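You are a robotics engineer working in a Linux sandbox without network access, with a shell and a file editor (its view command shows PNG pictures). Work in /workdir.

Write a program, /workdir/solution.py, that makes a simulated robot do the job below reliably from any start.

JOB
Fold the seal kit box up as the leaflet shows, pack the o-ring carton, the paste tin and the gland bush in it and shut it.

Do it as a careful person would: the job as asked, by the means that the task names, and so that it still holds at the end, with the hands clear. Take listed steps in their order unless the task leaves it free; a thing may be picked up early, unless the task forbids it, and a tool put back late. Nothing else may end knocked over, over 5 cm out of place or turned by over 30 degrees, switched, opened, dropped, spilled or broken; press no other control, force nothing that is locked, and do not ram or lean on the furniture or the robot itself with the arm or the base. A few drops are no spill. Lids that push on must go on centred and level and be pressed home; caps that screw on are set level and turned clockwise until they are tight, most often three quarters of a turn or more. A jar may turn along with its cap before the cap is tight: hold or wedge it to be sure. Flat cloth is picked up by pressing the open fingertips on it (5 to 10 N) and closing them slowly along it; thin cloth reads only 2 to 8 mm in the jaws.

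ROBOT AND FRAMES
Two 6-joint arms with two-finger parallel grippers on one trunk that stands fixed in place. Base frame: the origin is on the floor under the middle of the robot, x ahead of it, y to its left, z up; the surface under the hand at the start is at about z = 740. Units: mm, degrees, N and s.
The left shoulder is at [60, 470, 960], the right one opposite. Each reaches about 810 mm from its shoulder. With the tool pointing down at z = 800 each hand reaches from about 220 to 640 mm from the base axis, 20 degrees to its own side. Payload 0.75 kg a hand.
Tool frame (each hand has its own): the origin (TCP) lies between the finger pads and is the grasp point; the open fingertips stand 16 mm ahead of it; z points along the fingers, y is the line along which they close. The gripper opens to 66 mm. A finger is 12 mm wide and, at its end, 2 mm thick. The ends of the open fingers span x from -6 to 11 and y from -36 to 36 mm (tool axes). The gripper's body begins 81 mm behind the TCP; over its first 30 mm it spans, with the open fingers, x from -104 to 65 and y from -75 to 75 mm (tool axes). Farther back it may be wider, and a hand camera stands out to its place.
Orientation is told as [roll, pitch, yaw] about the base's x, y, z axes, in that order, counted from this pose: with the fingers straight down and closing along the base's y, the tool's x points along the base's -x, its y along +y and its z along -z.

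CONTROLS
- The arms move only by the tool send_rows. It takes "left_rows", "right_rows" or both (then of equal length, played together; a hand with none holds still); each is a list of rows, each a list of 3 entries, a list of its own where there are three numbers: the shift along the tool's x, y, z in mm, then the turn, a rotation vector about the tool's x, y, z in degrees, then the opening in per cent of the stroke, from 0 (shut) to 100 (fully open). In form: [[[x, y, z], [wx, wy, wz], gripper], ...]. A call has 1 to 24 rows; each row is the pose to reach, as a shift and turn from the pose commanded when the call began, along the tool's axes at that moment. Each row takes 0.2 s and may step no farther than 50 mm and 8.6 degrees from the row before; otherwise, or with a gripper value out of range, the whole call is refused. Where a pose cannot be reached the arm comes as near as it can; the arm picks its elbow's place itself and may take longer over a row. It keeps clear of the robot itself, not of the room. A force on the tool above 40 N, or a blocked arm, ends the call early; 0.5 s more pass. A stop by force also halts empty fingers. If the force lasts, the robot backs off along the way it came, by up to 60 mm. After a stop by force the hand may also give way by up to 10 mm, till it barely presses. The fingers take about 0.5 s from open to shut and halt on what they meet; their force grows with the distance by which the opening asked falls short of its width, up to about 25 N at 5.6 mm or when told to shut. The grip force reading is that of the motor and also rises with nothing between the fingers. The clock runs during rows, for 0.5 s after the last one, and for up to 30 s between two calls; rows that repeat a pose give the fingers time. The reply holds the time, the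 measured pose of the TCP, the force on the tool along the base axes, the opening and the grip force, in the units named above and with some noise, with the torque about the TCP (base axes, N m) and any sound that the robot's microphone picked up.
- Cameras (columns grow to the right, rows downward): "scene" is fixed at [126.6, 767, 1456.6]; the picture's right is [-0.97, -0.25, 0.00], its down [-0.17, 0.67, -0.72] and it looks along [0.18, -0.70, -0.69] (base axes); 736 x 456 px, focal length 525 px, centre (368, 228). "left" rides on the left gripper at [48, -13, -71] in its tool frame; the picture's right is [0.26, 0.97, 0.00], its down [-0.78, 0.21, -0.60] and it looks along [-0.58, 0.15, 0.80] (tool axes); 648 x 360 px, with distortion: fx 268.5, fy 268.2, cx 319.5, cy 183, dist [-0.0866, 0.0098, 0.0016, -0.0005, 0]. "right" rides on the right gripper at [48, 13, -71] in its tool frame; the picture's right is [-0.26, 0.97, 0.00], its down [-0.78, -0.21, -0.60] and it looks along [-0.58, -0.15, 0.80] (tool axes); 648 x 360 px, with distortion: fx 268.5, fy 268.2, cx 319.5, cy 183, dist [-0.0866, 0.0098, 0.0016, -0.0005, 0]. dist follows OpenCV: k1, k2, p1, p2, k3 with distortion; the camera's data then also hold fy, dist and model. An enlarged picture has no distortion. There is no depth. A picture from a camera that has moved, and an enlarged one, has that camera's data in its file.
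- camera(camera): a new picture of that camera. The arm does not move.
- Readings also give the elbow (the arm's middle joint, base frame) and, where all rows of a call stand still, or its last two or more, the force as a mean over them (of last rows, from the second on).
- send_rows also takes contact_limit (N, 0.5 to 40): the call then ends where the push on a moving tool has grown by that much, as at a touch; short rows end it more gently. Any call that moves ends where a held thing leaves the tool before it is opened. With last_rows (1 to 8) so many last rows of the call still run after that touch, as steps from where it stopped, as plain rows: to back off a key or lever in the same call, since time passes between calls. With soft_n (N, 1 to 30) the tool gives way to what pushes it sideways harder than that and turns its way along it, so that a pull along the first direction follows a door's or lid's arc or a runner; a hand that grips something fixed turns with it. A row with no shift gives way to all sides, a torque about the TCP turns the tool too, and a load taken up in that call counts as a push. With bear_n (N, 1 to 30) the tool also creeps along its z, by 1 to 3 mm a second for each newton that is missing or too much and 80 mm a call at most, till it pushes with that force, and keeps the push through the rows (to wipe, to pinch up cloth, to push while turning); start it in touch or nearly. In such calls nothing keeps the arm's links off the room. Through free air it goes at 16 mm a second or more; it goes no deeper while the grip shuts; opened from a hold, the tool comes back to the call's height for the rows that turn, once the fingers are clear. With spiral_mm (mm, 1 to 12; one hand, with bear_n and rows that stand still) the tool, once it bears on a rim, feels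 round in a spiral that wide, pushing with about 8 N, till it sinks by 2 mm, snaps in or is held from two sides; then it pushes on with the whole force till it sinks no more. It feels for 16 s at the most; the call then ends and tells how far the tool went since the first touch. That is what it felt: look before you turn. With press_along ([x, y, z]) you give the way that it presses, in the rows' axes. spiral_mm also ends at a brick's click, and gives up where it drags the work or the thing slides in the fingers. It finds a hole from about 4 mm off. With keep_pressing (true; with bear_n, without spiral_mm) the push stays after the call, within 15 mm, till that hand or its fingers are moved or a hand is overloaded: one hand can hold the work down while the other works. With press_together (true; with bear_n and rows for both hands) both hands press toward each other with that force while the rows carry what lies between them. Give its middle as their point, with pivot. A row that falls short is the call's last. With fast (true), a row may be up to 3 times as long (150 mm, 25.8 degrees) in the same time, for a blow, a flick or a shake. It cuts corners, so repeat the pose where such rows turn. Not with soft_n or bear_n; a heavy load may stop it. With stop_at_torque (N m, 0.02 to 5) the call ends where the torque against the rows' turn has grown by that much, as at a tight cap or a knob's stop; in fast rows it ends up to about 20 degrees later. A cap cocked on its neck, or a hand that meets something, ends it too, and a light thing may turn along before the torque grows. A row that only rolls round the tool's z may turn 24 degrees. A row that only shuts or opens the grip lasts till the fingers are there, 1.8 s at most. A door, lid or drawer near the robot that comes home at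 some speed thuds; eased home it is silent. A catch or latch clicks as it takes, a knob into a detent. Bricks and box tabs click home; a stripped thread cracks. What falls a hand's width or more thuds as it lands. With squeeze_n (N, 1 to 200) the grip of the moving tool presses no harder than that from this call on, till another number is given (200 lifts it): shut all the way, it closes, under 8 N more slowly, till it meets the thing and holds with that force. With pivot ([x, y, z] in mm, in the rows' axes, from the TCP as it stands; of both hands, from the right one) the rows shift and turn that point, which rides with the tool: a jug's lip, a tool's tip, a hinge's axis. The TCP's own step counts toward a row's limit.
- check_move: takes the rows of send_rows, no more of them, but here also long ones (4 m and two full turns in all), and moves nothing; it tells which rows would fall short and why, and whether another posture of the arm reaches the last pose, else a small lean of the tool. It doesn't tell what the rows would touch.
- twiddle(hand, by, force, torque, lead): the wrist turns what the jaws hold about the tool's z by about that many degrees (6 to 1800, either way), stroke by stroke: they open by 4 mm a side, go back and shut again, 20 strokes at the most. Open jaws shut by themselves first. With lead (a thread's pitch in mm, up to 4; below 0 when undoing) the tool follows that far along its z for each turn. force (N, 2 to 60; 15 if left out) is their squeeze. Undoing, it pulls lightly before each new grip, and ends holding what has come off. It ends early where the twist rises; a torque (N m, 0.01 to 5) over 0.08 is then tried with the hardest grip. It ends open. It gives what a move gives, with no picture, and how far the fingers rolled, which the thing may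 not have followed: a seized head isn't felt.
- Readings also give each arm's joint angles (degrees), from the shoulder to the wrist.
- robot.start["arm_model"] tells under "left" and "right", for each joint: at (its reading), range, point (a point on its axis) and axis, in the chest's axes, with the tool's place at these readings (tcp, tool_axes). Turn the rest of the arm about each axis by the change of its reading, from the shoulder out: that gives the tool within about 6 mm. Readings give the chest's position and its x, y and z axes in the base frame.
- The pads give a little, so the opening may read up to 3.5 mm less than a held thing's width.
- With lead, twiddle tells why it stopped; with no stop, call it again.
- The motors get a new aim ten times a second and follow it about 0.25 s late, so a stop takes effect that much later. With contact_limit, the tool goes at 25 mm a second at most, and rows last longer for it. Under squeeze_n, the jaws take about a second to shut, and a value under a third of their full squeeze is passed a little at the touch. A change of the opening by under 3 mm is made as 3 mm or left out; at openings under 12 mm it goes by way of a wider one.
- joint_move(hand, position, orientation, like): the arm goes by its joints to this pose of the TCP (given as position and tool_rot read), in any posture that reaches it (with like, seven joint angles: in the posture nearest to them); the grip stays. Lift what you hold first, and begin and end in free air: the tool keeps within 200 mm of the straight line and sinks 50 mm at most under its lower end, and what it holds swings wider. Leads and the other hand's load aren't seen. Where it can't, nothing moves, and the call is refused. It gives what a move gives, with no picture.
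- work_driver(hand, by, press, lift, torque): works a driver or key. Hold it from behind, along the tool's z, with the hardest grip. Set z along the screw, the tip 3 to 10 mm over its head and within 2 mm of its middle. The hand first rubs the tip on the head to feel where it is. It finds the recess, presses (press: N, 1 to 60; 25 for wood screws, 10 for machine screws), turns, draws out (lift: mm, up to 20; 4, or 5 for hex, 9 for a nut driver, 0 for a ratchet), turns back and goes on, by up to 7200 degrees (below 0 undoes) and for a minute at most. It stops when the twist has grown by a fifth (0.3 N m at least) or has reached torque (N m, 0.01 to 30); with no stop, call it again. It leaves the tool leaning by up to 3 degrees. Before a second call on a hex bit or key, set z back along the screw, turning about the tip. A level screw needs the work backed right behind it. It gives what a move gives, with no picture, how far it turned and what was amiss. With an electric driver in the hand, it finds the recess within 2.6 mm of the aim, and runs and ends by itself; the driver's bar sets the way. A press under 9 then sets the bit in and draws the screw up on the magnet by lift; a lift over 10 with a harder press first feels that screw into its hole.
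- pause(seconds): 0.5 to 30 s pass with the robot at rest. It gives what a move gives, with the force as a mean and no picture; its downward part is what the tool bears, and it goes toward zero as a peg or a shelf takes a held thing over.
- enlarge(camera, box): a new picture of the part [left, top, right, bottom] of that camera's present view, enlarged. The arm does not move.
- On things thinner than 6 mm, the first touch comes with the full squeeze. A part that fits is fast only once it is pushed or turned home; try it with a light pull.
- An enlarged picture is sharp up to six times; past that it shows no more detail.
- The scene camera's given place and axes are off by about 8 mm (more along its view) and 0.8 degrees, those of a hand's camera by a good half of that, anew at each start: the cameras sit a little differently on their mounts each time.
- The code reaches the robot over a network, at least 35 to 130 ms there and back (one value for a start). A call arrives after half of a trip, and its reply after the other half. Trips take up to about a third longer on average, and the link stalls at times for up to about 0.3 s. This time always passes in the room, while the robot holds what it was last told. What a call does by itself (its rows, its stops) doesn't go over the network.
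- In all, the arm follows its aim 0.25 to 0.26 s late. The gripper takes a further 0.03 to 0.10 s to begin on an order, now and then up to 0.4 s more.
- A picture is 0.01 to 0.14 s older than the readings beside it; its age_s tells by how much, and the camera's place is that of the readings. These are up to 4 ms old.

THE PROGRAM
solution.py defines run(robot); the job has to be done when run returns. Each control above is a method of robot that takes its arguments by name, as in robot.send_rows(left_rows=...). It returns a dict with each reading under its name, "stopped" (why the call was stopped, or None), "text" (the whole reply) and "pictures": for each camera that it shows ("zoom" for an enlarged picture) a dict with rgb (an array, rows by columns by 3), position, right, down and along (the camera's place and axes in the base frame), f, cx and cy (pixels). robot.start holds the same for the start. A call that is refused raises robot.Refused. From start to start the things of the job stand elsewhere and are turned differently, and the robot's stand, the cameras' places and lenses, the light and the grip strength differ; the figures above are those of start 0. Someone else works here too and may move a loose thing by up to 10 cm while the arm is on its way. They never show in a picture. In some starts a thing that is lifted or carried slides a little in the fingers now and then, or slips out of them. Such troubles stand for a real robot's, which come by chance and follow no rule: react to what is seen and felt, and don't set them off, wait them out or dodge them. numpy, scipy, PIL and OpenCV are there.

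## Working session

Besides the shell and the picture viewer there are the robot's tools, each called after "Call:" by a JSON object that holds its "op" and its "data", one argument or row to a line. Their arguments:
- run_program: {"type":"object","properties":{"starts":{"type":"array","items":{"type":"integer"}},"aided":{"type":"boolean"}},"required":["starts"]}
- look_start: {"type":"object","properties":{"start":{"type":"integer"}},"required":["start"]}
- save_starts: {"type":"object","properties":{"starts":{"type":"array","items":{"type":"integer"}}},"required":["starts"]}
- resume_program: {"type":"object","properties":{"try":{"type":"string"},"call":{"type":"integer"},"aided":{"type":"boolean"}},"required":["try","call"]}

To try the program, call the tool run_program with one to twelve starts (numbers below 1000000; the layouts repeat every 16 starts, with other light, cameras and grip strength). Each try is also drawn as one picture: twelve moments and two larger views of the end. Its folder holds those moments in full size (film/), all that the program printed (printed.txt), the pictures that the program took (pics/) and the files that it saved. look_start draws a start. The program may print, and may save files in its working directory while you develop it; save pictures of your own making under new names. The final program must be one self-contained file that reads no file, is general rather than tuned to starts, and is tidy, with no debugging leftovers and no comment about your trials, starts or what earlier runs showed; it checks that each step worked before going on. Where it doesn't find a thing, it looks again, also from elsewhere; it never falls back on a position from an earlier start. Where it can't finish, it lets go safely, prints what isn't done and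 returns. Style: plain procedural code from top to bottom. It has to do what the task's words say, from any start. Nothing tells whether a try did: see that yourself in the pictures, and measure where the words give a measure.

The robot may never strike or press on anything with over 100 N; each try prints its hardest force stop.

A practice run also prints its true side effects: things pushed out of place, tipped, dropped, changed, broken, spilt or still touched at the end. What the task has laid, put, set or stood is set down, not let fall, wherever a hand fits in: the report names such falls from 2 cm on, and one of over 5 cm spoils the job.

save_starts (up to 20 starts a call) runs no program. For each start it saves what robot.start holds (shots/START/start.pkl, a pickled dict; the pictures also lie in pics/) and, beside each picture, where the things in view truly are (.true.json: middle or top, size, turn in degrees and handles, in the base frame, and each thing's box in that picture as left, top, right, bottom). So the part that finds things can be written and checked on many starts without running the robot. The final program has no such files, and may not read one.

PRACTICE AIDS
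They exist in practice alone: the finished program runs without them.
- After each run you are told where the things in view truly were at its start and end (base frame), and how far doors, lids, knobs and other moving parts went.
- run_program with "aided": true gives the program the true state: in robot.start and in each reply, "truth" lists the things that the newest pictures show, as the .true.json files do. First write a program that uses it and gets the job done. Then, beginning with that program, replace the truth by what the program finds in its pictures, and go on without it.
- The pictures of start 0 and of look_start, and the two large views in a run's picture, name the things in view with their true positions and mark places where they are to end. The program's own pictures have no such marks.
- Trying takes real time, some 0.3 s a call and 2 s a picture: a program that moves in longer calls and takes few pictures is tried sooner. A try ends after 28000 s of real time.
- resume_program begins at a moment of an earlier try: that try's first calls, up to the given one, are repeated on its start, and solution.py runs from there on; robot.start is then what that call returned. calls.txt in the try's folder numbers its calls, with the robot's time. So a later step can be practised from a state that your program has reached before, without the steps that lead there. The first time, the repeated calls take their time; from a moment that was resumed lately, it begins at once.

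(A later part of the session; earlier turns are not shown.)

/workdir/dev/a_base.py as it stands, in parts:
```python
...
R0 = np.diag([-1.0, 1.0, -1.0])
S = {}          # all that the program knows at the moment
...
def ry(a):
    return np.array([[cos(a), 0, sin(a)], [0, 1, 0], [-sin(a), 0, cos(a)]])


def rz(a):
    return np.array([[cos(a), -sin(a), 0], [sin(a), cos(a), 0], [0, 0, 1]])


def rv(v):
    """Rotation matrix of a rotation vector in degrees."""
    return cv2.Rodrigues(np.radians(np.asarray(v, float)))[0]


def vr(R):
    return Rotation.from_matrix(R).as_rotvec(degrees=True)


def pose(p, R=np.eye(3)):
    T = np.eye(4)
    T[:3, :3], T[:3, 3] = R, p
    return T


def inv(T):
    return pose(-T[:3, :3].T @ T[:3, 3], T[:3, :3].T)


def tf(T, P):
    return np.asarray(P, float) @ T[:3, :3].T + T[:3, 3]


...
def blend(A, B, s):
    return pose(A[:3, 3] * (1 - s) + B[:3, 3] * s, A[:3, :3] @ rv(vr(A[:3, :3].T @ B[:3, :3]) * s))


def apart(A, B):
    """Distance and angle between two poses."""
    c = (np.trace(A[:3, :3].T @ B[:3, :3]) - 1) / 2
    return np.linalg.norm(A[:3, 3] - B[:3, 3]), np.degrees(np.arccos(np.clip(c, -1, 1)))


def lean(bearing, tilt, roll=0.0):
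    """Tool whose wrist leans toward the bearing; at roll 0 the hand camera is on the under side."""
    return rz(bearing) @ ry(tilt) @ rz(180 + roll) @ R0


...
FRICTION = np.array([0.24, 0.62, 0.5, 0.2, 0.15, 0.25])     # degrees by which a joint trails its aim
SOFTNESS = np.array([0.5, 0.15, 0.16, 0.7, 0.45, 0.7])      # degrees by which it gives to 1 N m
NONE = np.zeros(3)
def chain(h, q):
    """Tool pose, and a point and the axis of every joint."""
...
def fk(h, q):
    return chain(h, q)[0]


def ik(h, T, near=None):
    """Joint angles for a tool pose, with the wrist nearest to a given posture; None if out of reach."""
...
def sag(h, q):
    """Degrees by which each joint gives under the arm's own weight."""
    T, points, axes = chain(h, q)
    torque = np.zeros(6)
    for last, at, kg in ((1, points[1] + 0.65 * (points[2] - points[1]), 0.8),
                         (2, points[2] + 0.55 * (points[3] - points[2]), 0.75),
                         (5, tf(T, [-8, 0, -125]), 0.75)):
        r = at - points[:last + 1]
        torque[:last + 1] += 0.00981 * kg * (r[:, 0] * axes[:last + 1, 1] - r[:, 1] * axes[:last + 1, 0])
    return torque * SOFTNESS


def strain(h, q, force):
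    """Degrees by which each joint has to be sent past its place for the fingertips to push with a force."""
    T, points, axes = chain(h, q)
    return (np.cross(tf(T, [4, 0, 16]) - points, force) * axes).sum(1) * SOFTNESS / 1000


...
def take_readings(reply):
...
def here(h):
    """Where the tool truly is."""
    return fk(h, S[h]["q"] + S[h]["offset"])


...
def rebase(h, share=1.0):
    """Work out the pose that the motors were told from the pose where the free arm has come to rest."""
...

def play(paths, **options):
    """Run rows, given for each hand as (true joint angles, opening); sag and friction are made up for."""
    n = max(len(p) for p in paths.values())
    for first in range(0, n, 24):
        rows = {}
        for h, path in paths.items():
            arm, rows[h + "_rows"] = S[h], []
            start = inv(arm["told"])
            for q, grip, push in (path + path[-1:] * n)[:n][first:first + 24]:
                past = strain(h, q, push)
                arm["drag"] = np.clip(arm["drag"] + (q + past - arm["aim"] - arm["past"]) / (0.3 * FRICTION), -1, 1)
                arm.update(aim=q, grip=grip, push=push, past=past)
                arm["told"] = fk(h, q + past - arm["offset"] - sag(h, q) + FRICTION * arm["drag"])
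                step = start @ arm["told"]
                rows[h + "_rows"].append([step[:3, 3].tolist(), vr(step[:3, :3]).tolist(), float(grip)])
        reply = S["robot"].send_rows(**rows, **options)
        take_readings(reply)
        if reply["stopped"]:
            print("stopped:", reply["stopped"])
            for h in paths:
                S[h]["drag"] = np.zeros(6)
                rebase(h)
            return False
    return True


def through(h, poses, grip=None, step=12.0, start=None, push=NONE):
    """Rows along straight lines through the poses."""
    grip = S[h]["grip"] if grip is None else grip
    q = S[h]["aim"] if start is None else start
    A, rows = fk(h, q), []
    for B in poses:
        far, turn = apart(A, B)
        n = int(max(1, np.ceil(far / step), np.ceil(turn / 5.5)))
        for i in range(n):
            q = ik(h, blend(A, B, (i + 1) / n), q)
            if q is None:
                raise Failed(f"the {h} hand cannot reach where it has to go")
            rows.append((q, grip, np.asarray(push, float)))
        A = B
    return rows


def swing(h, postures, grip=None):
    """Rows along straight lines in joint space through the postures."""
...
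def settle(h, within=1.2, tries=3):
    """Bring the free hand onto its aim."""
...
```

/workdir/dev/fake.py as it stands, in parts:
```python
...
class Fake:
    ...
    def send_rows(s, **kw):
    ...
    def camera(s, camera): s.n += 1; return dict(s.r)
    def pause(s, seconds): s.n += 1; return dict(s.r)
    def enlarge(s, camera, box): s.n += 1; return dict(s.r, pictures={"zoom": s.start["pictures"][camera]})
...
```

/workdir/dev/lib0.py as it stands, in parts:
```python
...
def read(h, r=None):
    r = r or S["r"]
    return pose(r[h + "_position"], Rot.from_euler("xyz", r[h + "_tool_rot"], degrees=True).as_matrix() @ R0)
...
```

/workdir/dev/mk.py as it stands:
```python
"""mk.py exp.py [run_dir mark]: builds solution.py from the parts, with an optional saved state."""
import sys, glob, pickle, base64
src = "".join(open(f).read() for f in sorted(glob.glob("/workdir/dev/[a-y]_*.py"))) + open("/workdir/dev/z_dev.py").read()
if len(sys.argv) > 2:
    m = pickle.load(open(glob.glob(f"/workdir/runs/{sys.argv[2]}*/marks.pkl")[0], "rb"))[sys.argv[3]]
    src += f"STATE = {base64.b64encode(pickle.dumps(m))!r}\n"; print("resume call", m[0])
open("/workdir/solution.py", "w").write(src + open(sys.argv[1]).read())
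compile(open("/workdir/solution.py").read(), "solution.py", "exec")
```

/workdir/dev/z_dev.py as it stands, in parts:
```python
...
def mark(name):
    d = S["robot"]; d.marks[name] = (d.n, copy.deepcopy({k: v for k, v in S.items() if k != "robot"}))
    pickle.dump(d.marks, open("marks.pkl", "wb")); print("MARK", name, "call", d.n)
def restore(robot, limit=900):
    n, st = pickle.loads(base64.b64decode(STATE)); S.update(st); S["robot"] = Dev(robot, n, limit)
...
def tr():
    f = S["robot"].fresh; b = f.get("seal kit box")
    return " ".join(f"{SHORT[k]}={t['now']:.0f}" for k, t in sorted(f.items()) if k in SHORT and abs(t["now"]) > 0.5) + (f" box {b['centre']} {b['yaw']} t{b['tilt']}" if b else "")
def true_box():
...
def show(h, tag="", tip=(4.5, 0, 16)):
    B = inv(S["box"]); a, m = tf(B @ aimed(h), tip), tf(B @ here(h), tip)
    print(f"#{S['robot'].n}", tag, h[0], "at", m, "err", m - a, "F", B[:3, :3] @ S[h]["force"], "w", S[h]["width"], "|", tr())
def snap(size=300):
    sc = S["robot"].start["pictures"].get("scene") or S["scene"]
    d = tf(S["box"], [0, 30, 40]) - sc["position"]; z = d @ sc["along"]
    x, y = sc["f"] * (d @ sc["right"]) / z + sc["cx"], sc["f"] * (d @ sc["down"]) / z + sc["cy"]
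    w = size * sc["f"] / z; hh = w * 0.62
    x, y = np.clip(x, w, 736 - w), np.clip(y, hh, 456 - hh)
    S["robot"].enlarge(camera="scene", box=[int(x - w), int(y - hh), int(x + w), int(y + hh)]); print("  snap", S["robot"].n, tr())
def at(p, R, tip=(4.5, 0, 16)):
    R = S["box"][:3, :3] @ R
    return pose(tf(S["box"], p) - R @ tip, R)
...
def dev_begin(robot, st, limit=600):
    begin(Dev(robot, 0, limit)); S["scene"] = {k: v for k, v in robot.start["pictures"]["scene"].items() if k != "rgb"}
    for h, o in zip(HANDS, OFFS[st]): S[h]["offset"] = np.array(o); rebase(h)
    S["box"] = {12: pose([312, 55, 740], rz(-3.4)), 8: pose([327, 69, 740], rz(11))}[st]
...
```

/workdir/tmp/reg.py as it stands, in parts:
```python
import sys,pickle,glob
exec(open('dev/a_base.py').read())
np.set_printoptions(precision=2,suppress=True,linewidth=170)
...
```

```bash
cd /workdir; python3 - <<'E'
s=open('dev/a_base.py').read()
a=s.index("def play("); b=s.index("def through(")
s=s[:a]+'''def play(paths, **options):
    """Run rows, given for each hand as (true joint angles, opening, push); sag and friction are made up for."""
    n = max(len(p) for p in paths.values())
    steps = {h: [(S[h]["told"], S[h]["grip"])] for h in paths}
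    for i in range(n):
        told = {}
        for h, path in paths.items():
            arm = S[h]
            q, grip, push = path[min(i, len(path) - 1)]
            past = strain(h, q, push)
            arm["drag"] = np.clip(arm["drag"] + (q + past - arm["aim"] - arm["past"]) / (0.3 * FRICTION), -1, 1)
            arm.update(aim=q, grip=grip, push=push, past=past)
            told[h] = fk(h, q + past - arm["offset"] - sag(h, q) + FRICTION * arm["drag"])
        gaps = np.array([apart(steps[h][-1][0], told[h]) for h in paths])
        parts = int((gaps / [45, 8.4]).max()) + 1
        for h in paths:
            steps[h] += [(blend(steps[h][-1][0], told[h], (k + 1) / parts), S[h]["grip"]) for k in range(parts)]
    for first in range(0, len(steps[h]) - 1, 24):
        rows = {}
        for h in paths:
            start = inv(steps[h][first][0])
            moves = [(start @ T, grip) for T, grip in steps[h][first + 1:first + 25]]
            rows[h + "_rows"] = [[T[:3, 3].tolist(), vr(T[:3, :3]).tolist(), float(grip)] for T, grip in moves]
            S[h]["told"] = steps[h][first + len(moves)][0]
        reply = S["robot"].send_rows(**rows, **options)
        take_readings(reply)
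        if reply["stopped"]:
            print("stopped:", reply["stopped"])
            for h in paths:
                S[h].update(drag=np.zeros(6), past=np.zeros(6), push=NONE)
                rebase(h)
            return False
    return True


'''+s[b:]
s=s.replace('''def strain(h, q, force):
    """Degrees by which each joint has to be sent past its place for the fingertips to push with a force."""
    T, points, axes = chain(h, q)
    return (np.cross(tf(T, [4, 0, 16]) - points, force) * axes).sum(1) * SOFTNESS / 1000''','''def strain(h, q, push):
    """Degrees by which each joint has to be sent past its place for the fingertips to push with a force (and torque)."""
    T, points, axes = chain(h, q)
    torque = np.cross(tf(T, [4, 0, 16]) - points, push[:3]) / 1000 + (push[3:] if len(push) > 3 else 0)
    return (torque * axes).sum(1) * SOFTNESS''')
open('dev/a_base.py','w').write(s)
E
cat > dev/x8.py <<'E'
def run(robot):
    dev_begin(robot, 12); B = S["box"][:3, :3]; h = "left"; v = 30
    out, inn = (4.5, 33, 16), (4.5, -33, 16)
    R = lean(0, 3.5, 90)
    play({h: swing(h, [ik(h, at([141, v, 60], R, out))], 100)})
    play({h: through(h, [at([141, v, 10], R, out)])}); settle(h, 0.8); show(h, "", out)
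    play({h: through(h, [at([141, v, 2], R, out)], step=4, push=[0, 0, -3])}); show(h, "down", out); show(h, "", inn)
    S["robot"].camera(camera=h); mark("down")
    p = tf(inv(S["box"]) @ here(h), inn)
    def row(t, grip, f):
        T = at(p, lean(0, 3.5 - t, 90), inn); F = np.array([0, 0, -f])
        return (ik(h, T, S[h]["aim"]), grip, np.r_[F, np.cross(T[:3, :3] @ [0, -33, 0], F) / 1000])
    play({h: [row(0, 100, 8), row(0, 100, 18)]}); show(h, "press", inn)
    play({h: [row(0, 0, 18)] * 5}, squeeze_n=8); show(h, "squeeze", inn); print(S["robot"].last["left_gripper_force"])
    S["robot"].camera(camera=h); mark("squeezed")
    for t in (5, 10, 15, 20, 25, 30, 35, 42, 50):
        play({h: [row(t, 0, 18)]}); show(h, t, inn)
    S["robot"].camera(camera=h); snap()
    play({h: [row(50, 100, 10)] * 3}); show(h, "open", inn)
    S["robot"].pause(seconds=10); show(h, "wait", inn); mark("off")
E
python3 dev/mk.py dev/x8.py && timeout 60 python3 dev/fake.py 12 2>&1| cut -c1-150 | grep -v '^#'
```

```text
MARK down call 4
0.1
MARK squeezed call 7
  snap 18  box [312.0, 55.0, 741.0] -3.0 t0
MARK off call 20
calls 20
```

Call:
{"op": "run_program", "data": {
  "starts": [12],
  "aided": true
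}}

```text
start 12: the program ran to its end; ended at 39 s after 23 calls; force stops 0; side effects: kit box is still touched; picture: runs/018_start12/film.png
truly, at the start (base frame, mm): seal kit box middle [312.0, 55.0, 741.0], turned -3.0 degrees; o-ring carton middle [492.0, -113.0, 750.0], turned -86.0 degrees; seal kit box inside top [312.0, 57.0, 743.0], turned -3.0 degrees; paste tin middle [343.0, -240.0, 749.0], turned -52.0 degrees; gland bush middle [261.0, -166.0, 750.0], turned -93.0 degrees; jack ram middle [432.0, -407.0, 820.0], turned -90.0 degrees; seal kit box inner wall middle [302.0, -109.0, 741.0], turned to -0.0 degrees (shut 90.0, open 0.0); seal kit box wall top middle [304.0, -81.0, 741.0], turned to -0.0 degrees (shut 90.0, open 0.0); wiper ring middle [344.0, -409.0, 769.0], turned -90.0 degrees; seal kit box right front ear middle [417.0, -58.0, 741.0], turned to -0.0 degrees (shut 90.0, open 0.0); seal kit box front wall middle [306.0, -52.0, 741.0], turned to -0.0 degrees (shut 90.0, open 0.0); seal kit box left side middle [200.0, 62.0, 741.0], turned to -0.0 degrees (shut 90.0, open 0.0); seal kit box back wall middle [318.0, 162.0, 741.0], turned to -0.0 degrees (shut 90.0, open 0.0); oil tank middle [512.0, -417.0, 808.0], turned -90.0 degrees; seal kit box left front ear middle [194.0, -46.0, 741.0], turned to -0.0 degrees (shut 90.0, open 0.0); seal kit box left back ear middle [206.0, 168.0, 741.0], turned to 0.0 degrees (shut 90.0, open 0.0)
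truly, at the end (base frame, mm): seal kit box middle [317.0, 54.0, 741.0], turned -3.0 degrees; o-ring carton middle [492.0, -113.0, 750.0], turned -86.0 degrees; seal kit box inside top [317.0, 56.0, 743.0], turned -3.0 degrees; paste tin middle [343.0, -240.0, 749.0], turned -52.0 degrees; gland bush middle [261.0, -166.0, 750.0], turned -93.0 degrees; seal kit box right side middle [429.0, 49.0, 742.0], turned to 0.1 degrees (shut 90.0, open 0.0); seal kit box right back ear middle [434.0, 156.0, 742.0], turned to 0.0 degrees (shut 90.0, open 0.0); seal kit box back wall middle [322.0, 161.0, 742.0], turned to 0.0 degrees (shut 90.0, open 0.0); seal kit box right front ear middle [424.0, -58.0, 742.0], turned to 0.0 degrees (shut 90.0, open 0.0); seal kit box front wall middle [312.0, -53.0, 742.0], turned to 0.0 degrees (shut 90.0, open 0.0); seal kit box wall top middle [311.0, -82.0, 742.0], turned to 0.0 degrees (shut 90.0, open 0.0); seal kit box right lid wing middle [428.0, 262.0, 742.0], turned to 0.0 degrees (shut 90.0, open 0.0); seal kit box left side middle [205.0, 59.0, 742.0], turned to 0.0 degrees (shut 90.0, open 0.0); seal kit box lid middle [326.0, 263.0, 742.0], turned to -0.0 degrees (shut 90.0, open 0.0); seal kit box left back ear middle [210.0, 166.0, 742.0], turned to 0.0 degrees (shut 90.0, open 0.0); seal kit box inner wall middle [310.0, -110.0, 742.0], turned to -0.0 degrees (shut 90.0, open 0.0)
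truly, parts that move: seal kit box inner wall turns from 90 (shut) to 0 (open) degrees: -0 at the start, -0 to -0 on the way, -0 at the end; seal kit box wall top turns from 90 (shut) to 0 (open) degrees: -0 at the start, -0 to -0 on the way, 0 at the end; seal kit box right front ear turns from 90 (shut) to 0 (open) degrees: -0 at the start, -0 to -0 on the way, 0 at the end; seal kit box front wall turns from 90 (shut) to 0 (open) degrees: -0 at the start, -0 to 0.1 on the way, 0 at the end; seal kit box left side turns from 90 (shut) to 0 (open) degrees: -0 at the start, -0 to -0 on the way, 0 at the end; seal kit box back wall turns from 90 (shut) to 0 (open) degrees: -0 at the start, -0 to -0 on the way, 0 at the end; seal kit box left front ear turns from 90 (shut) to 0 (open) degrees: -0 at the start, -0 to -0 on the way, -0 at the end; seal kit box left back ear turns from 90 (shut) to 0 (open) degrees: 0 at the start, 0 to 0 on the way, 0 at the end
#5  l at [139.4  30.8   6.1] err [-1.6  0.8 -3.9] F [ 8.9 -7.9 -3. ] w 66.0 |  box [312.0, 55.0, 741.0] -3.0 t0
#6 down l at [139.3  31.1   2.3] err [-1.7  1.1  0.3] F [-4.8  4.5  8. ] w 65.8 |  box [312.0, 55.0, 741.0] -3.0 t0
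#6  l at [73.5 30.8  6.5] err [-1.7  0.8  0.4] F [-4.8  4.5  8. ] w 65.8 |  box [312.0, 55.0, 741.0] -3.0 t0
MARK down call 7
#8 press l at [73.8 31.3  5.6] err [ 0.3  0.6 -0.9] F [ 2.3 -3.  16.8] w 65.5 |  box [312.0, 55.0, 741.0] -3.0 t0
#9 squeeze l at [75.  31.4  5.3] err [ 1.5  0.7 -1.2] F [-0.7  1.7 14.7] w 61.9 |  box [312.0, 55.0, 741.0] -3.0 t0
4.8
MARK squeezed call 10
#11 5 l at [74.5 31.5  5.1] err [ 1.1  0.8 -1.3] F [ 7.9 -5.8  7.7] w 61.6 | far=6 box [312.0, 55.0, 741.0] -3.0 t0
#12 10 l at [74.6 31.7  5. ] err [ 1.1  1.  -1.5] F [ 7.  -5.1  8.7] w 61.4 | far=11 box [312.0, 55.0, 741.0] -3.0 t0
#13 15 l at [74.3 31.6  4.8] err [ 0.8  0.9 -1.7] F [ 7.3 -5.2  7.7] w 61.1 | far=16 box [312.0, 55.0, 741.0] -3.0 t0
#14 20 l at [66.9 31.9  1.6] err [-6.5  1.2 -4.9] F [ 1.4 -2.4  8.5] w 39.5 |  box [314.0, 55.0, 741.0] -3.0 t0
#15 25 l at [64.  32.2 -1.7] err [-9.5  1.4 -8.2] F [ 2.8 -4.8  4.3] w 24.4 |  box [316.0, 54.0, 741.0] -3.0 t0
#16 30 l at [62.5 34.5 -6.8] err [-11.    3.8 -13.3] F [ 2.1 -3.  -0.2] w 0.3 |  box [319.0, 54.0, 742.0] -3.0 t0
#17 35 l at [ 65.4  38.5 -10.3] err [ -8.1   7.7 -16.8] F [ 4.9 -5.6 -1.7] w 0.0 |  box [320.0, 55.0, 741.0] -2.0 t0
#18 42 l at [ 63.2  38.  -11.7] err [-10.3   7.2 -18.2] F [ 3.7 -5.8 -2.8] w 0.3 |  box [320.0, 55.0, 742.0] -2.0 t0
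#19 50 l at [ 62.1  37.4 -12.7] err [-11.4   6.7 -19.1] F [ 0.9 -1.1  2. ] w 0.3 |  box [320.0, 55.0, 742.0] -2.0 t0
  snap 21  box [320.0, 55.0, 742.0] -2.0 t0
#22 open l at [76.4 34.6  6. ] err [ 2.9  3.8 -0.5] F [1.  1.6 2.8] w 65.0 |  box [317.0, 54.0, 741.0] -3.0 t0
#23 wait l at [76.4 34.6  6. ] err [ 2.9  3.8 -0.5] F [1.  1.6 2.8] w 65.0 |  box [317.0, 54.0, 741.0] -3.0 t0
MARK off call 23
```

```bash
cd /workdir; cat > dev/x9.py <<'E'
def run(robot):
    restore(robot, 300); B = S["box"][:3, :3]; h = "left"; v = 30
    out, inn = (4.5, 33, 16), (4.5, -33, 16)
    p = tf(inv(S["box"]) @ here(h), inn) - [0, 0, 1]
    def row(t, grip, f):
        T = at(p, lean(0, 3.5 - t, 90), inn); F = np.array([0, 0, -f])
        return (ik(h, T, S[h]["aim"]), grip, np.r_[F, np.cross(T[:3, :3] @ [0, -33, 0], F) / 1000])
    P = 24
    play({h: [row(0, 100, 8), row(0, 100, P)]}); show(h, "press", inn)
    play({h: [row(0, 0, P)] * 5}, squeeze_n=16); show(h, "squeeze", inn); print(S["robot"].last["left_gripper_force"])
    for t in (5, 10, 15, 18, 21, 25, 30, 35, 42, 50):
        play({h: [row(t, 0, P)]}); show(h, t, inn); print("      ", S["robot"].last["left_gripper_force"], S["robot"].last["left_torque"])
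        if S[h]["width"] < 45: break
    S["robot"].camera(camera=h); snap()
    play({h: [row(t, 100, 10)] * 3}); show(h, "open", inn)
    S["robot"].pause(seconds=10); show(h, "wait", inn); mark("off")
E
python3 dev/mk.py dev/x9.py 018 down
```

```text
resume call 7
```

Call:
{"op": "resume_program", "data": {
  "try": "018_start12",
  "call": 7,
  "aided": true
}}

```text
start 12: the program ran to its end; ended at 32 s after 8 calls; force stops 0; side effects: none; picture: runs/019_start12/film.png
truly, at the start (base frame, mm): seal kit box middle [312.0, 55.0, 741.0], turned -3.0 degrees; o-ring carton middle [492.0, -113.0, 750.0], turned -86.0 degrees; seal kit box inside top [312.0, 57.0, 743.0], turned -3.0 degrees; paste tin middle [343.0, -240.0, 749.0], turned -52.0 degrees; gland bush middle [261.0, -166.0, 750.0], turned -93.0 degrees; jack ram middle [432.0, -407.0, 820.0], turned -90.0 degrees; seal kit box inner wall middle [302.0, -109.0, 741.0], turned to -0.0 degrees (shut 90.0, open 0.0); seal kit box wall top middle [304.0, -81.0, 741.0], turned to -0.0 degrees (shut 90.0, open 0.0); wiper ring middle [344.0, -409.0, 769.0], turned -90.0 degrees; seal kit box right front ear middle [417.0, -58.0, 741.0], turned to -0.0 degrees (shut 90.0, open 0.0); seal kit box front wall middle [306.0, -52.0, 741.0], turned to -0.0 degrees (shut 90.0, open 0.0); seal kit box left side middle [200.0, 62.0, 741.0], turned to -0.0 degrees (shut 90.0, open 0.0); seal kit box back wall middle [318.0, 162.0, 741.0], turned to -0.0 degrees (shut 90.0, open 0.0); oil tank middle [512.0, -417.0, 808.0], turned -90.0 degrees; seal kit box left front ear middle [194.0, -46.0, 741.0], turned to -0.0 degrees (shut 90.0, open 0.0); seal kit box left back ear middle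 [206.0, 168.0, 741.0], turned to 0.0 degrees (shut 90.0, open 0.0)
truly, at the end (base frame, mm): seal kit box middle [303.0, 58.0, 742.0], turned -4.0 degrees; o-ring carton middle [492.0, -113.0, 750.0], turned -86.0 degrees; seal kit box inside top [304.0, 59.0, 743.0], turned -4.0 degrees; paste tin middle [343.0, -240.0, 749.0], turned -52.0 degrees; gland bush middle [261.0, -166.0, 750.0], turned -93.0 degrees; seal kit box right side middle [415.0, 49.0, 742.0], turned to 0.1 degrees (shut 90.0, open 0.0); seal kit box right back ear middle [423.0, 156.0, 742.0], turned to 0.0 degrees (shut 90.0, open 0.0); seal kit box right front ear middle [407.0, -58.0, 742.0], turned to 0.2 degrees (shut 90.0, open 0.0); seal kit box back wall middle [311.0, 165.0, 741.0], turned to -0.0 degrees (shut 90.0, open 0.0); seal kit box front wall middle [295.0, -49.0, 742.0], turned to 0.0 degrees (shut 90.0, open 0.0); seal kit box right lid wing middle [421.0, 262.0, 742.0], turned to 0.0 degrees (shut 90.0, open 0.0); seal kit box wall top middle [293.0, -78.0, 742.0], turned to 0.0 degrees (shut 90.0, open 0.0); seal kit box lid middle [319.0, 266.0, 741.0], turned to 0.0 degrees (shut 90.0, open 0.0); seal kit box inner wall middle [291.0, -106.0, 742.0], turned to 0.0 degrees (shut 90.0, open 0.0); seal kit box left side middle [192.0, 66.0, 741.0], turned to -0.0 degrees (shut 90.0, open 0.0); seal kit box left back ear middle [200.0, 173.0, 742.0], turned to 0.0 degrees (shut 90.0, open 0.0)
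truly, parts that move: seal kit box inner wall turns from 90 (shut) to 0 (open) degrees: -0 at the start, -0 to -0 on the way, 0 at the end; seal kit box wall top turns from 90 (shut) to 0 (open) degrees: -0 at the start, -0 to -0 on the way, 0 at the end; seal kit box right front ear turns from 90 (shut) to 0 (open) degrees: -0 at the start, -0 to 0.2 on the way, 0.2 at the end; seal kit box front wall turns from 90 (shut) to 0 (open) degrees: -0 at the start, -0 to -0 on the way, 0 at the end; seal kit box left side turns from 90 (shut) to 0 (open) degrees: -0 at the start, -0 to -0 on the way, -0 at the end; seal kit box back wall turns from 90 (shut) to 0 (open) degrees: -0 at the start, -0 to -0 on the way, -0 at the end; seal kit box left front ear turns from 90 (shut) to 0 (open) degrees: -0 at the start, -0 to -0 on the way, -0 at the end; seal kit box left back ear turns from 90 (shut) to 0 (open) degrees: 0 at the start, 0 to 0 on the way, 0 at the end
#8 press l at [74.  31.3  5.7] err [0.6 0.5 0.2] F [-2.9  1.6 20.9] w 65.3 |  box [312.0, 55.0, 741.0] -3.0 t0
#9 squeeze l at [75.5 31.3  5.3] err [ 2.   0.6 -0.2] F [ 1.5 -0.8 19.1] w 60.8 |  box [312.0, 55.0, 741.0] -3.0 t0
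15.8
#10 5 l at [76.5 32.1  5. ] err [ 3.   1.3 -0.5] F [ 5.8 -3.  10.1] w 48.6 | far=3 box [307.0, 56.0, 742.0] -3.0 t0
       6.1 [0.03, 0.22, -0.01]
#11 10 l at [67.1 31.8  3. ] err [-6.3  1.1 -2.5] F [-0.2 -0.6 13.6] w 19.6 |  box [311.0, 56.0, 741.0] -4.0 t0
       1.3 [0.08, 0.29, -0.01]
  snap 13  box [312.0, 56.0, 742.0] -4.0 t0
#14 open l at [72.1 30.7  5.8] err [-1.4 -0.1  0.3] F [-6.6  5.9  1.9] w 66.0 |  box [303.0, 58.0, 742.0] -4.0 t0
#15 wait l at [72.1 30.7  5.8] err [-1.4 -0.1  0.3] F [-6.6  5.9  1.9] w 66.0 |  box [303.0, 58.0, 742.0] -4.0 t0
MARK off call 15
```

```bash
cd /workdir; cat > tmp/reg.py <<'E'
import sys,pickle,glob
from scipy.optimize import least_squares
exec(open('dev/a_base.py').read())
np.set_printoptions(precision=2,suppress=True,linewidth=170)
D=[]
for r in ('012','015','016','017','018','019'):
    L=pickle.load(open(glob.glob(f'runs/{r}*/log.pkl')[0],'rb')); prev={}
    for l in L:
        h=l['h']; q=ik(h,l['T'],np.delete(l['j'],2)); T,pts,ax=chain(h,q)
        l.update(q=q,J=np.c_[np.cross(ax,(T[:3,3]-pts)/1000),ax],g=sag(h,q)/SOFTNESS)
        if h in prev and not (r=='012' and h=='right'):
            p=prev[h]; last=l['rows'][-1]; want=p['told']@pose(last[0],rv(last[1]))
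            if apart(want,l['told'])[0]<0.01:
                l['e']=q-ik(h,l['told'],q); p['e']=p['q']-ik(h,p['told'],p['q']); D.append((p,l))
        prev[h]=l
print(len(D))
def wrench(l,tau,mode,x):
    J=l['J']
    if mode==0: F=np.linalg.lstsq(J[:,:3],tau,rcond=None)[0]; return np.r_[F,np.linalg.lstsq(J[:,3:],tau-J[:,:3]@F,rcond=None)[0]]
    if mode==1: return np.linalg.solve(J,tau)
    if mode==2: return np.linalg.solve(J.T@J+np.diag(np.repeat(x[6:8]**2,3)),J.T@tau)
    if mode==3:
        W=np.diag(np.r_[1,1,1,x[6],x[6],x[6]]); A=W@J
        return np.linalg.solve(A.T@A+np.diag([1e-6]*3+[x[7]**2]*3),A.T@W@tau)
for mode in range(4):
    def res(x):
        out=[]
        for p,l in D:
            w=[wrench(k,k['e']/x[:6]-x[8]*k['g'],mode,x) for k in (p,l)]
            out.append((w[1]-w[0]-np.r_[l['F'],l['M']]+np.r_[p['F'],p['M']])*[1,1,1,10,10,10])
        return np.ravel(out)
    s=least_squares(res,np.r_[SOFTNESS,.1,.1,.7],loss='soft_l1',max_nfev=60)
    print(mode,s.x,np.median(abs(s.fun.reshape(-1,6)),0),s.cost)
E
timeout 250 python3 tmp/reg.py
```

```text
85
0 [ 1.64  0.38  0.32  2.26  0.58  2.45 -0.03  0.1  -0.04] [2.66 2.17 1.54 1.03 1.51 0.72] 806.0445432821562
1 [28.2   6.58 10.08 33.07 16.36 70.39  0.1   0.1   0.06] [4.54 3.   3.42 0.84 1.22 0.57] 1241.794683544238
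2 [  0.91   0.37 -18.15   0.56   0.33   0.48  -0.     3.07  -1.5 ] [2.64 2.7  1.19 0.71 0.9  0.56] 921.0165908189764
3 [ 0.96  0.47  0.47  0.    0.    0.   -0.01  2.64  1.78] [1.97 2.01 2.13 0.56 0.76 0.53] 655.306402725387
```

```bash
cd /workdir; python3 - <<'E'
s=open('dev/a_base.py').read()
s=s.replace("[0.5, 0.15, 0.16, 0.7, 0.45, 0.7]","[0.78, 0.24, 0.255, 1.11, 0.715, 1.1]")
s=s.replace("torque[:last + 1] += 0.00981 * kg *","torque[:last + 1] += 0.0062 * kg *")
open('dev/a_base.py','w').write(s)
E
sed -i 's/squeeze_n=16/squeeze_n=12/; s/P = 24/P = 23/' dev/x9.py; python3 dev/mk.py dev/x9.py 018 down
```

```text
resume call 7
```

Call:
{"op": "resume_program", "data": {
  "try": "018_start12",
  "call": 7,
  "aided": true
}}

```text
start 12: the program ran to its end; ended at 37 s after 11 calls; force stops 0; side effects: kit box is still touched; picture: runs/020_start12/film.png
truly, at the start (base frame, mm): seal kit box middle [312.0, 55.0, 741.0], turned -3.0 degrees; o-ring carton middle [492.0, -113.0, 750.0], turned -86.0 degrees; seal kit box inside top [312.0, 57.0, 743.0], turned -3.0 degrees; paste tin middle [343.0, -240.0, 749.0], turned -52.0 degrees; gland bush middle [261.0, -166.0, 750.0], turned -93.0 degrees; jack ram middle [432.0, -407.0, 820.0], turned -90.0 degrees; seal kit box inner wall middle [302.0, -109.0, 741.0], turned to -0.0 degrees (shut 90.0, open 0.0); seal kit box wall top middle [304.0, -81.0, 741.0], turned to -0.0 degrees (shut 90.0, open 0.0); wiper ring middle [344.0, -409.0, 769.0], turned -90.0 degrees; seal kit box right front ear middle [417.0, -58.0, 741.0], turned to -0.0 degrees (shut 90.0, open 0.0); seal kit box front wall middle [306.0, -52.0, 741.0], turned to -0.0 degrees (shut 90.0, open 0.0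); seal kit box left side middle [200.0, 62.0, 741.0], turned to -0.0 degrees (shut 90.0, open 0.0); seal kit box back wall middle [318.0, 162.0, 741.0], turned to -0.0 degrees (shut 90.0, open 0.0); oil tank middle [512.0, -417.0, 808.0], turned -90.0 degrees; seal kit box left front ear middle [194.0, -46.0, 741.0], turned to -0.0 degrees (shut 90.0, open 0.0); seal kit box left back ear middle [206.0, 168.0, 741.0], turned to 0.0 degrees (shut 90.0, open 0.0)
truly, at the end (base frame, mm): seal kit box middle [311.0, 55.0, 741.0], turned -3.0 degrees; o-ring carton middle [492.0, -113.0, 750.0], turned -86.0 degrees; seal kit box inside top [311.0, 57.0, 743.0], turned -3.0 degrees; paste tin middle [343.0, -240.0, 749.0], turned -52.0 degrees; gland bush middle [261.0, -166.0, 750.0], turned -93.0 degrees; seal kit box right side middle [423.0, 50.0, 744.0], turned to 5.5 degrees (shut 90.0, open 0.0); seal kit box right back ear middle [429.0, 156.0, 744.0], turned to 0.0 degrees (shut 90.0, open 0.0); seal kit box back wall middle [317.0, 162.0, 742.0], turned to 0.0 degrees (shut 90.0, open 0.0); seal kit box right front ear middle [418.0, -58.0, 744.0], turned to 0.0 degrees (shut 90.0, open 0.0); seal kit box front wall middle [306.0, -52.0, 742.0], turned to 0.1 degrees (shut 90.0, open 0.0); seal kit box right lid wing middle [424.0, 262.0, 742.0], turned to 0.0 degrees (shut 90.0, open 0.0); seal kit box wall top middle [304.0, -81.0, 742.0], turned to -0.0 degrees (shut 90.0, open 0.0); seal kit box lid middle [322.0, 264.0, 742.0], turned to -0.0 degrees (shut 90.0, open 0.0); seal kit box left side middle [199.0, 61.0, 742.0], turned to -0.0 degrees (shut 90.0, open 0.0); seal kit box inner wall middle [303.0, -109.0, 742.0], turned to -0.0 degrees (shut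 90.0, open 0.0); seal kit box left back ear middle [205.0, 168.0, 742.0], turned to 0.0 degrees (shut 90.0, open 0.0)
truly, parts that move: seal kit box inner wall turns from 90 (shut) to 0 (open) degrees: -0 at the start, -0 to -0 on the way, -0 at the end; seal kit box wall top turns from 90 (shut) to 0 (open) degrees: -0 at the start, -0 to -0 on the way, -0 at the end; seal kit box right front ear turns from 90 (shut) to 0 (open) degrees: -0 at the start, -0 to -0 on the way, 0 at the end; seal kit box front wall turns from 90 (shut) to 0 (open) degrees: -0 at the start, -0 to 0.1 on the way, 0.1 at the end; seal kit box left side turns from 90 (shut) to 0 (open) degrees: -0 at the start, -0 to -0 on the way, -0 at the end; seal kit box back wall turns from 90 (shut) to 0 (open) degrees: -0 at the start, -0 to -0 on the way, 0 at the end; seal kit box left front ear turns from 90 (shut) to 0 (open) degrees: -0 at the start, -0 to -0 on the way, -0 at the end; seal kit box left back ear turns from 90 (shut) to 0 (open) degrees: 0 at the start, 0 to 0 on the way, 0 at the end
#8 press l at [74.  31.4  5.2] err [ 0.5  0.6 -0.3] F [ 3.6 -2.2 30.2] w 65.1 |  box [312.0, 55.0, 741.0] -3.0 t0
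#9 squeeze l at [74.2 31.4  5.2] err [ 0.7  0.6 -0.3] F [-5.9  4.9 27.3] w 63.8 |  box [312.0, 55.0, 741.0] -3.0 t0
9.7
#10 5 l at [74.1 31.7  5.2] err [ 0.6  0.9 -0.2] F [ 6.8 -4.3 18.3] w 63.4 | far=6 box [312.0, 55.0, 741.0] -3.0 t0
       10.3 [0.05, 0.77, -0.16]
#11 10 l at [73.7 31.7  5.2] err [ 0.2  0.9 -0.2] F [ 3.6 -2.6 20.7] w 63.1 | far=12 box [312.0, 55.0, 741.0] -3.0 t0
       9.5 [-0.09, 0.78, -0.18]
#12 15 l at [73.3 32.   5. ] err [-0.1  1.3 -0.5] F [ 5.8 -4.4 20. ] w 62.7 | far=18 box [312.0, 55.0, 741.0] -3.0 t0
       10.1 [-0.01, 0.79, -0.12]
#13 18 l at [73.4 32.   5.1] err [-0.1  1.2 -0.3] F [ 7.2 -4.6 18.8] w 62.3 | far=22 box [312.0, 55.0, 741.0] -3.0 t0
       10.2 [0.15, 0.7, 0.06]
#14 21 l at [63.7 32.1  1.7] err [-9.7  1.3 -3.7] F [-2.1 -0.  19.4] w 40.0 | far=6 box [313.0, 55.0, 741.0] -3.0 t0
       0.1 [-0.05, 0.36, -0.03]
  snap 16 far=6 box [314.0, 55.0, 741.0] -3.0 t0
#17 open l at [73.4 32.6  5.4] err [-0.1  1.8 -0. ] F [-3.1  6.5  3.9] w 65.3 | far=6 box [312.0, 56.0, 741.0] -3.0 t0
#18 wait l at [73.4 32.6  5.4] err [-0.1  1.8 -0. ] F [-3.1  6.5  3.9] w 65.3 | far=6 box [311.0, 55.0, 741.0] -3.0 t0
MARK off call 18
```

```bash
cd /workdir; sed -i "s/{t\['now'\]:.0f}/{t['now']:.1f}/" dev/z_dev.py; cat > dev/x9.py <<'E'
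def run(robot):
    restore(robot, 300); B = S["box"][:3, :3]; h = "left"; v = 30
    out, inn = (4.5, 33, 16), (4.5, -33, 16)
    p = tf(inv(S["box"]) @ here(h), inn) - [0, 0, 1]
    def row(t, grip, f):
        T = at(p, lean(0, 3.5 - t, 90), inn); F = np.array([0, 0, -f])
        return (ik(h, T, S[h]["aim"]), grip, np.r_[F, np.cross(T[:3, :3] @ [0, -33, 0], F) / 1000])
    P = 23
    play({h: [row(0, 100, 8), row(0, 100, P)]}); show(h, "press", inn)
    play({h: [row(0, 0, P)] * 5}, squeeze_n=15); show(h, "squeeze", inn); print(S["robot"].last["left_gripper_force"])
    play({h: [row(t, 0, P) for t in (4, 8, 12, 16)]}); show(h, 16, inn)
    for i in range(3):
        take_readings(S["robot"].pause(seconds=3)); show(h, "pause", inn)
    for t in (18, 20, 22, 24, 27, 30, 35, 42, 50):
        play({h: [row(t, 0, P)]}); show(h, t, inn); print("      ", S["robot"].last["left_gripper_force"], vr(R0.T @ B.T @ here(h)[:3, :3] @ rz(90)))
        if S[h]["width"] < 45: break
    play({h: [row(t, 100, 10)] * 3}); show(h, "open", inn)
E
python3 dev/mk.py dev/x9.py 018 down
```

```text
resume call 7
```

Call:
{"op": "resume_program", "data": {
  "try": "018_start12",
  "call": 7,
  "aided": true
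}}

```text
start 12: the program ran to its end; ended at 32 s after 8 calls; force stops 0; side effects: kit box is still touched; picture: runs/021_start12/film.png
truly, at the start (base frame, mm): seal kit box middle [312.0, 55.0, 741.0], turned -3.0 degrees; o-ring carton middle [492.0, -113.0, 750.0], turned -86.0 degrees; seal kit box inside top [312.0, 57.0, 743.0], turned -3.0 degrees; paste tin middle [343.0, -240.0, 749.0], turned -52.0 degrees; gland bush middle [261.0, -166.0, 750.0], turned -93.0 degrees; jack ram middle [432.0, -407.0, 820.0], turned -90.0 degrees; seal kit box inner wall middle [302.0, -109.0, 741.0], turned to -0.0 degrees (shut 90.0, open 0.0); seal kit box wall top middle [304.0, -81.0, 741.0], turned to -0.0 degrees (shut 90.0, open 0.0); wiper ring middle [344.0, -409.0, 769.0], turned -90.0 degrees; seal kit box right front ear middle [417.0, -58.0, 741.0], turned to -0.0 degrees (shut 90.0, open 0.0); seal kit box front wall middle [306.0, -52.0, 741.0], turned to -0.0 degrees (shut 90.0, open 0.0); seal kit box left side middle [200.0, 62.0, 741.0], turned to -0.0 degrees (shut 90.0, open 0.0); seal kit box back wall middle [318.0, 162.0, 741.0], turned to -0.0 degrees (shut 90.0, open 0.0); oil tank middle [512.0, -417.0, 808.0], turned -90.0 degrees; seal kit box left front ear middle [194.0, -46.0, 741.0], turned to -0.0 degrees (shut 90.0, open 0.0); seal kit box left back ear middle [206.0, 168.0, 741.0], turned to 0.0 degrees (shut 90.0, open 0.0)
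truly, at the end (base frame, mm): seal kit box middle [312.0, 55.0, 741.0], turned -3.0 degrees; o-ring carton middle [492.0, -113.0, 750.0], turned -86.0 degrees; seal kit box inside top [312.0, 57.0, 743.0], turned -3.0 degrees; paste tin middle [343.0, -240.0, 749.0], turned -52.0 degrees; gland bush middle [261.0, -166.0, 750.0], turned -93.0 degrees; seal kit box right side middle [424.0, 49.0, 743.0], turned to 2.8 degrees (shut 90.0, open 0.0); seal kit box right back ear middle [429.0, 156.0, 743.0], turned to 0.0 degrees (shut 90.0, open 0.0); seal kit box back wall middle [317.0, 162.0, 741.0], turned to 0.0 degrees (shut 90.0, open 0.0); seal kit box right front ear middle [419.0, -58.0, 743.0], turned to 0.0 degrees (shut 90.0, open 0.0); seal kit box front wall middle [307.0, -52.0, 742.0], turned to 0.1 degrees (shut 90.0, open 0.0); seal kit box right lid wing middle [424.0, 262.0, 742.0], turned to 0.0 degrees (shut 90.0, open 0.0); seal kit box wall top middle [305.0, -81.0, 742.0], turned to -0.0 degrees (shut 90.0, open 0.0); seal kit box lid middle [323.0, 264.0, 741.0], turned to -0.0 degrees (shut 90.0, open 0.0); seal kit box left side middle [200.0, 61.0, 742.0], turned to 0.0 degrees (shut 90.0, open 0.0); seal kit box inner wall middle [304.0, -109.0, 742.0], turned to -0.0 degrees (shut 90.0, open 0.0); seal kit box left back ear middle [206.0, 167.0, 742.0], turned to 0.1 degrees (shut 90.0, open 0.0)
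truly, parts that move: seal kit box inner wall turns from 90 (shut) to 0 (open) degrees: -0 at the start, -0 to -0 on the way, -0 at the end; seal kit box wall top turns from 90 (shut) to 0 (open) degrees: -0 at the start, -0 to -0 on the way, -0 at the end; seal kit box right front ear turns from 90 (shut) to 0 (open) degrees: -0 at the start, -0 to -0 on the way, 0 at the end; seal kit box front wall turns from 90 (shut) to 0 (open) degrees: -0 at the start, -0 to 0.1 on the way, 0.1 at the end; seal kit box left side turns from 90 (shut) to 0 (open) degrees: -0 at the start, -0 to -0 on the way, 0 at the end; seal kit box back wall turns from 90 (shut) to 0 (open) degrees: -0 at the start, -0 to 0.1 on the way, 0 at the end; seal kit box left front ear turns from 90 (shut) to 0 (open) degrees: -0 at the start, -0 to -0 on the way, -0 at the end; seal kit box left back ear turns from 90 (shut) to 0 (open) degrees: 0 at the start, 0 to 0.1 on the way, 0.1 at the end
#8 press l at [74.  31.4  5.2] err [ 0.5  0.6 -0.2] F [ 5.1 -2.7 30. ] w 65.0 |  box [312.0, 55.0, 741.0] -3.0 t0
#9 squeeze l at [74.2 31.4  5.3] err [ 0.7  0.6 -0.2] F [-1.9  3.4 27.6] w 63.2 |  box [312.0, 55.0, 741.0] -3.0 t0
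14.6
#10 16 l at [69.2 31.8  3.4] err [-4.3  1.1 -2.1] F [ 0.4  0.4 18.7] w 46.5 | far=2.8 box [311.0, 55.0, 741.0] -3.0 t0
#11 pause l at [57.8 30.3 -1.5] err [-15.6  -0.4  -6.9] F [-5.3  1.4 19.9] w 0.0 | far=2.8 box [322.0, 52.0, 741.0] -3.0 t0
#12 pause l at [58.1 30.3 -1.5] err [-15.4  -0.5  -7. ] F [-4.6  1.9 19.5] w 0.0 | far=2.8 box [322.0, 52.0, 741.0] -3.0 t0
#13 pause l at [58.2 30.2 -1.5] err [-15.3  -0.6  -7. ] F [-5.6  1.2 19.6] w 0.0 | far=2.8 box [322.0, 52.0, 741.0] -3.0 t0
#14 18 l at [58.5 30.3 -2.4] err [-15.   -0.4  -7.9] F [-2.7 -1.5 18.1] w 0.0 | far=2.8 box [322.0, 52.0, 741.0] -3.0 t0
       15.8 [  20.2   -1.4 -178. ]
#15 open l at [77.5 32.3  5.6] err [4.  1.5 0.1] F [1.2 1.7 3.4] w 65.7 | far=2.8 box [312.0, 55.0, 741.0] -3.0 t0
```

```bash
cd /workdir; cat > dev/x9.py <<'E'
def run(robot):
    restore(robot, 300); B = S["box"][:3, :3]; h = "left"; v = 30
    out, inn = (4.5, 33, 16), (4.5, -33, 16)
    p = tf(inv(S["box"]) @ here(h), inn) - [0, 0, 1]
    def row(t, grip, f):
        T = at(p, lean(0, 3.5 - t, 90), inn); F = np.array([0, 0, -f])
        return (ik(h, T, S[h]["aim"]), grip, np.r_[F, np.cross(T[:3, :3] @ [0, -33, 0], F) / 1000])
    def z(): S["robot"].enlarge(camera=h, box=[360, 130, 468, 190])
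    def sh(t):
        T = inv(S["box"]) @ here(h); w = S[h]["width"] / 2; a = S["robot"].truth["right side"]["now"]; o = tf(T, [4.5, w, 16]) - [86.5, 0, 3.8]
        print(t, "a", a, "outer in flap", (ry(a) @ o).round(2).tolist(), "inner", tf(T, [4.5, -w, 16]), "w", 2 * w, "g", S["robot"].last.get("left_gripper_force"), "F", B.T @ S[h]["force"])
    P = 20
    play({h: [row(0, 100, 8), row(0, 100, P)]}); sh("press")
    play({h: [row(0, 0, P)] * 5}, squeeze_n=12); sh("squeeze"); z()
    for t in (3, 6, 9, 12, 14, 16, 17, 18, 19, 20, 21, 22, 24, 26, 28):
        play({h: [row(t, 0, P)]}); sh(t)
        if S[h]["width"] < 55: break
        if t in (9, 16, 20): z(); take_readings(S["robot"].pause(seconds=2)); sh("pause")
    play({h: [row(t, 100, 10)] * 3}); show(h, "open", inn)
E
python3 dev/mk.py dev/x9.py 018 down
```

```text
resume call 7
```

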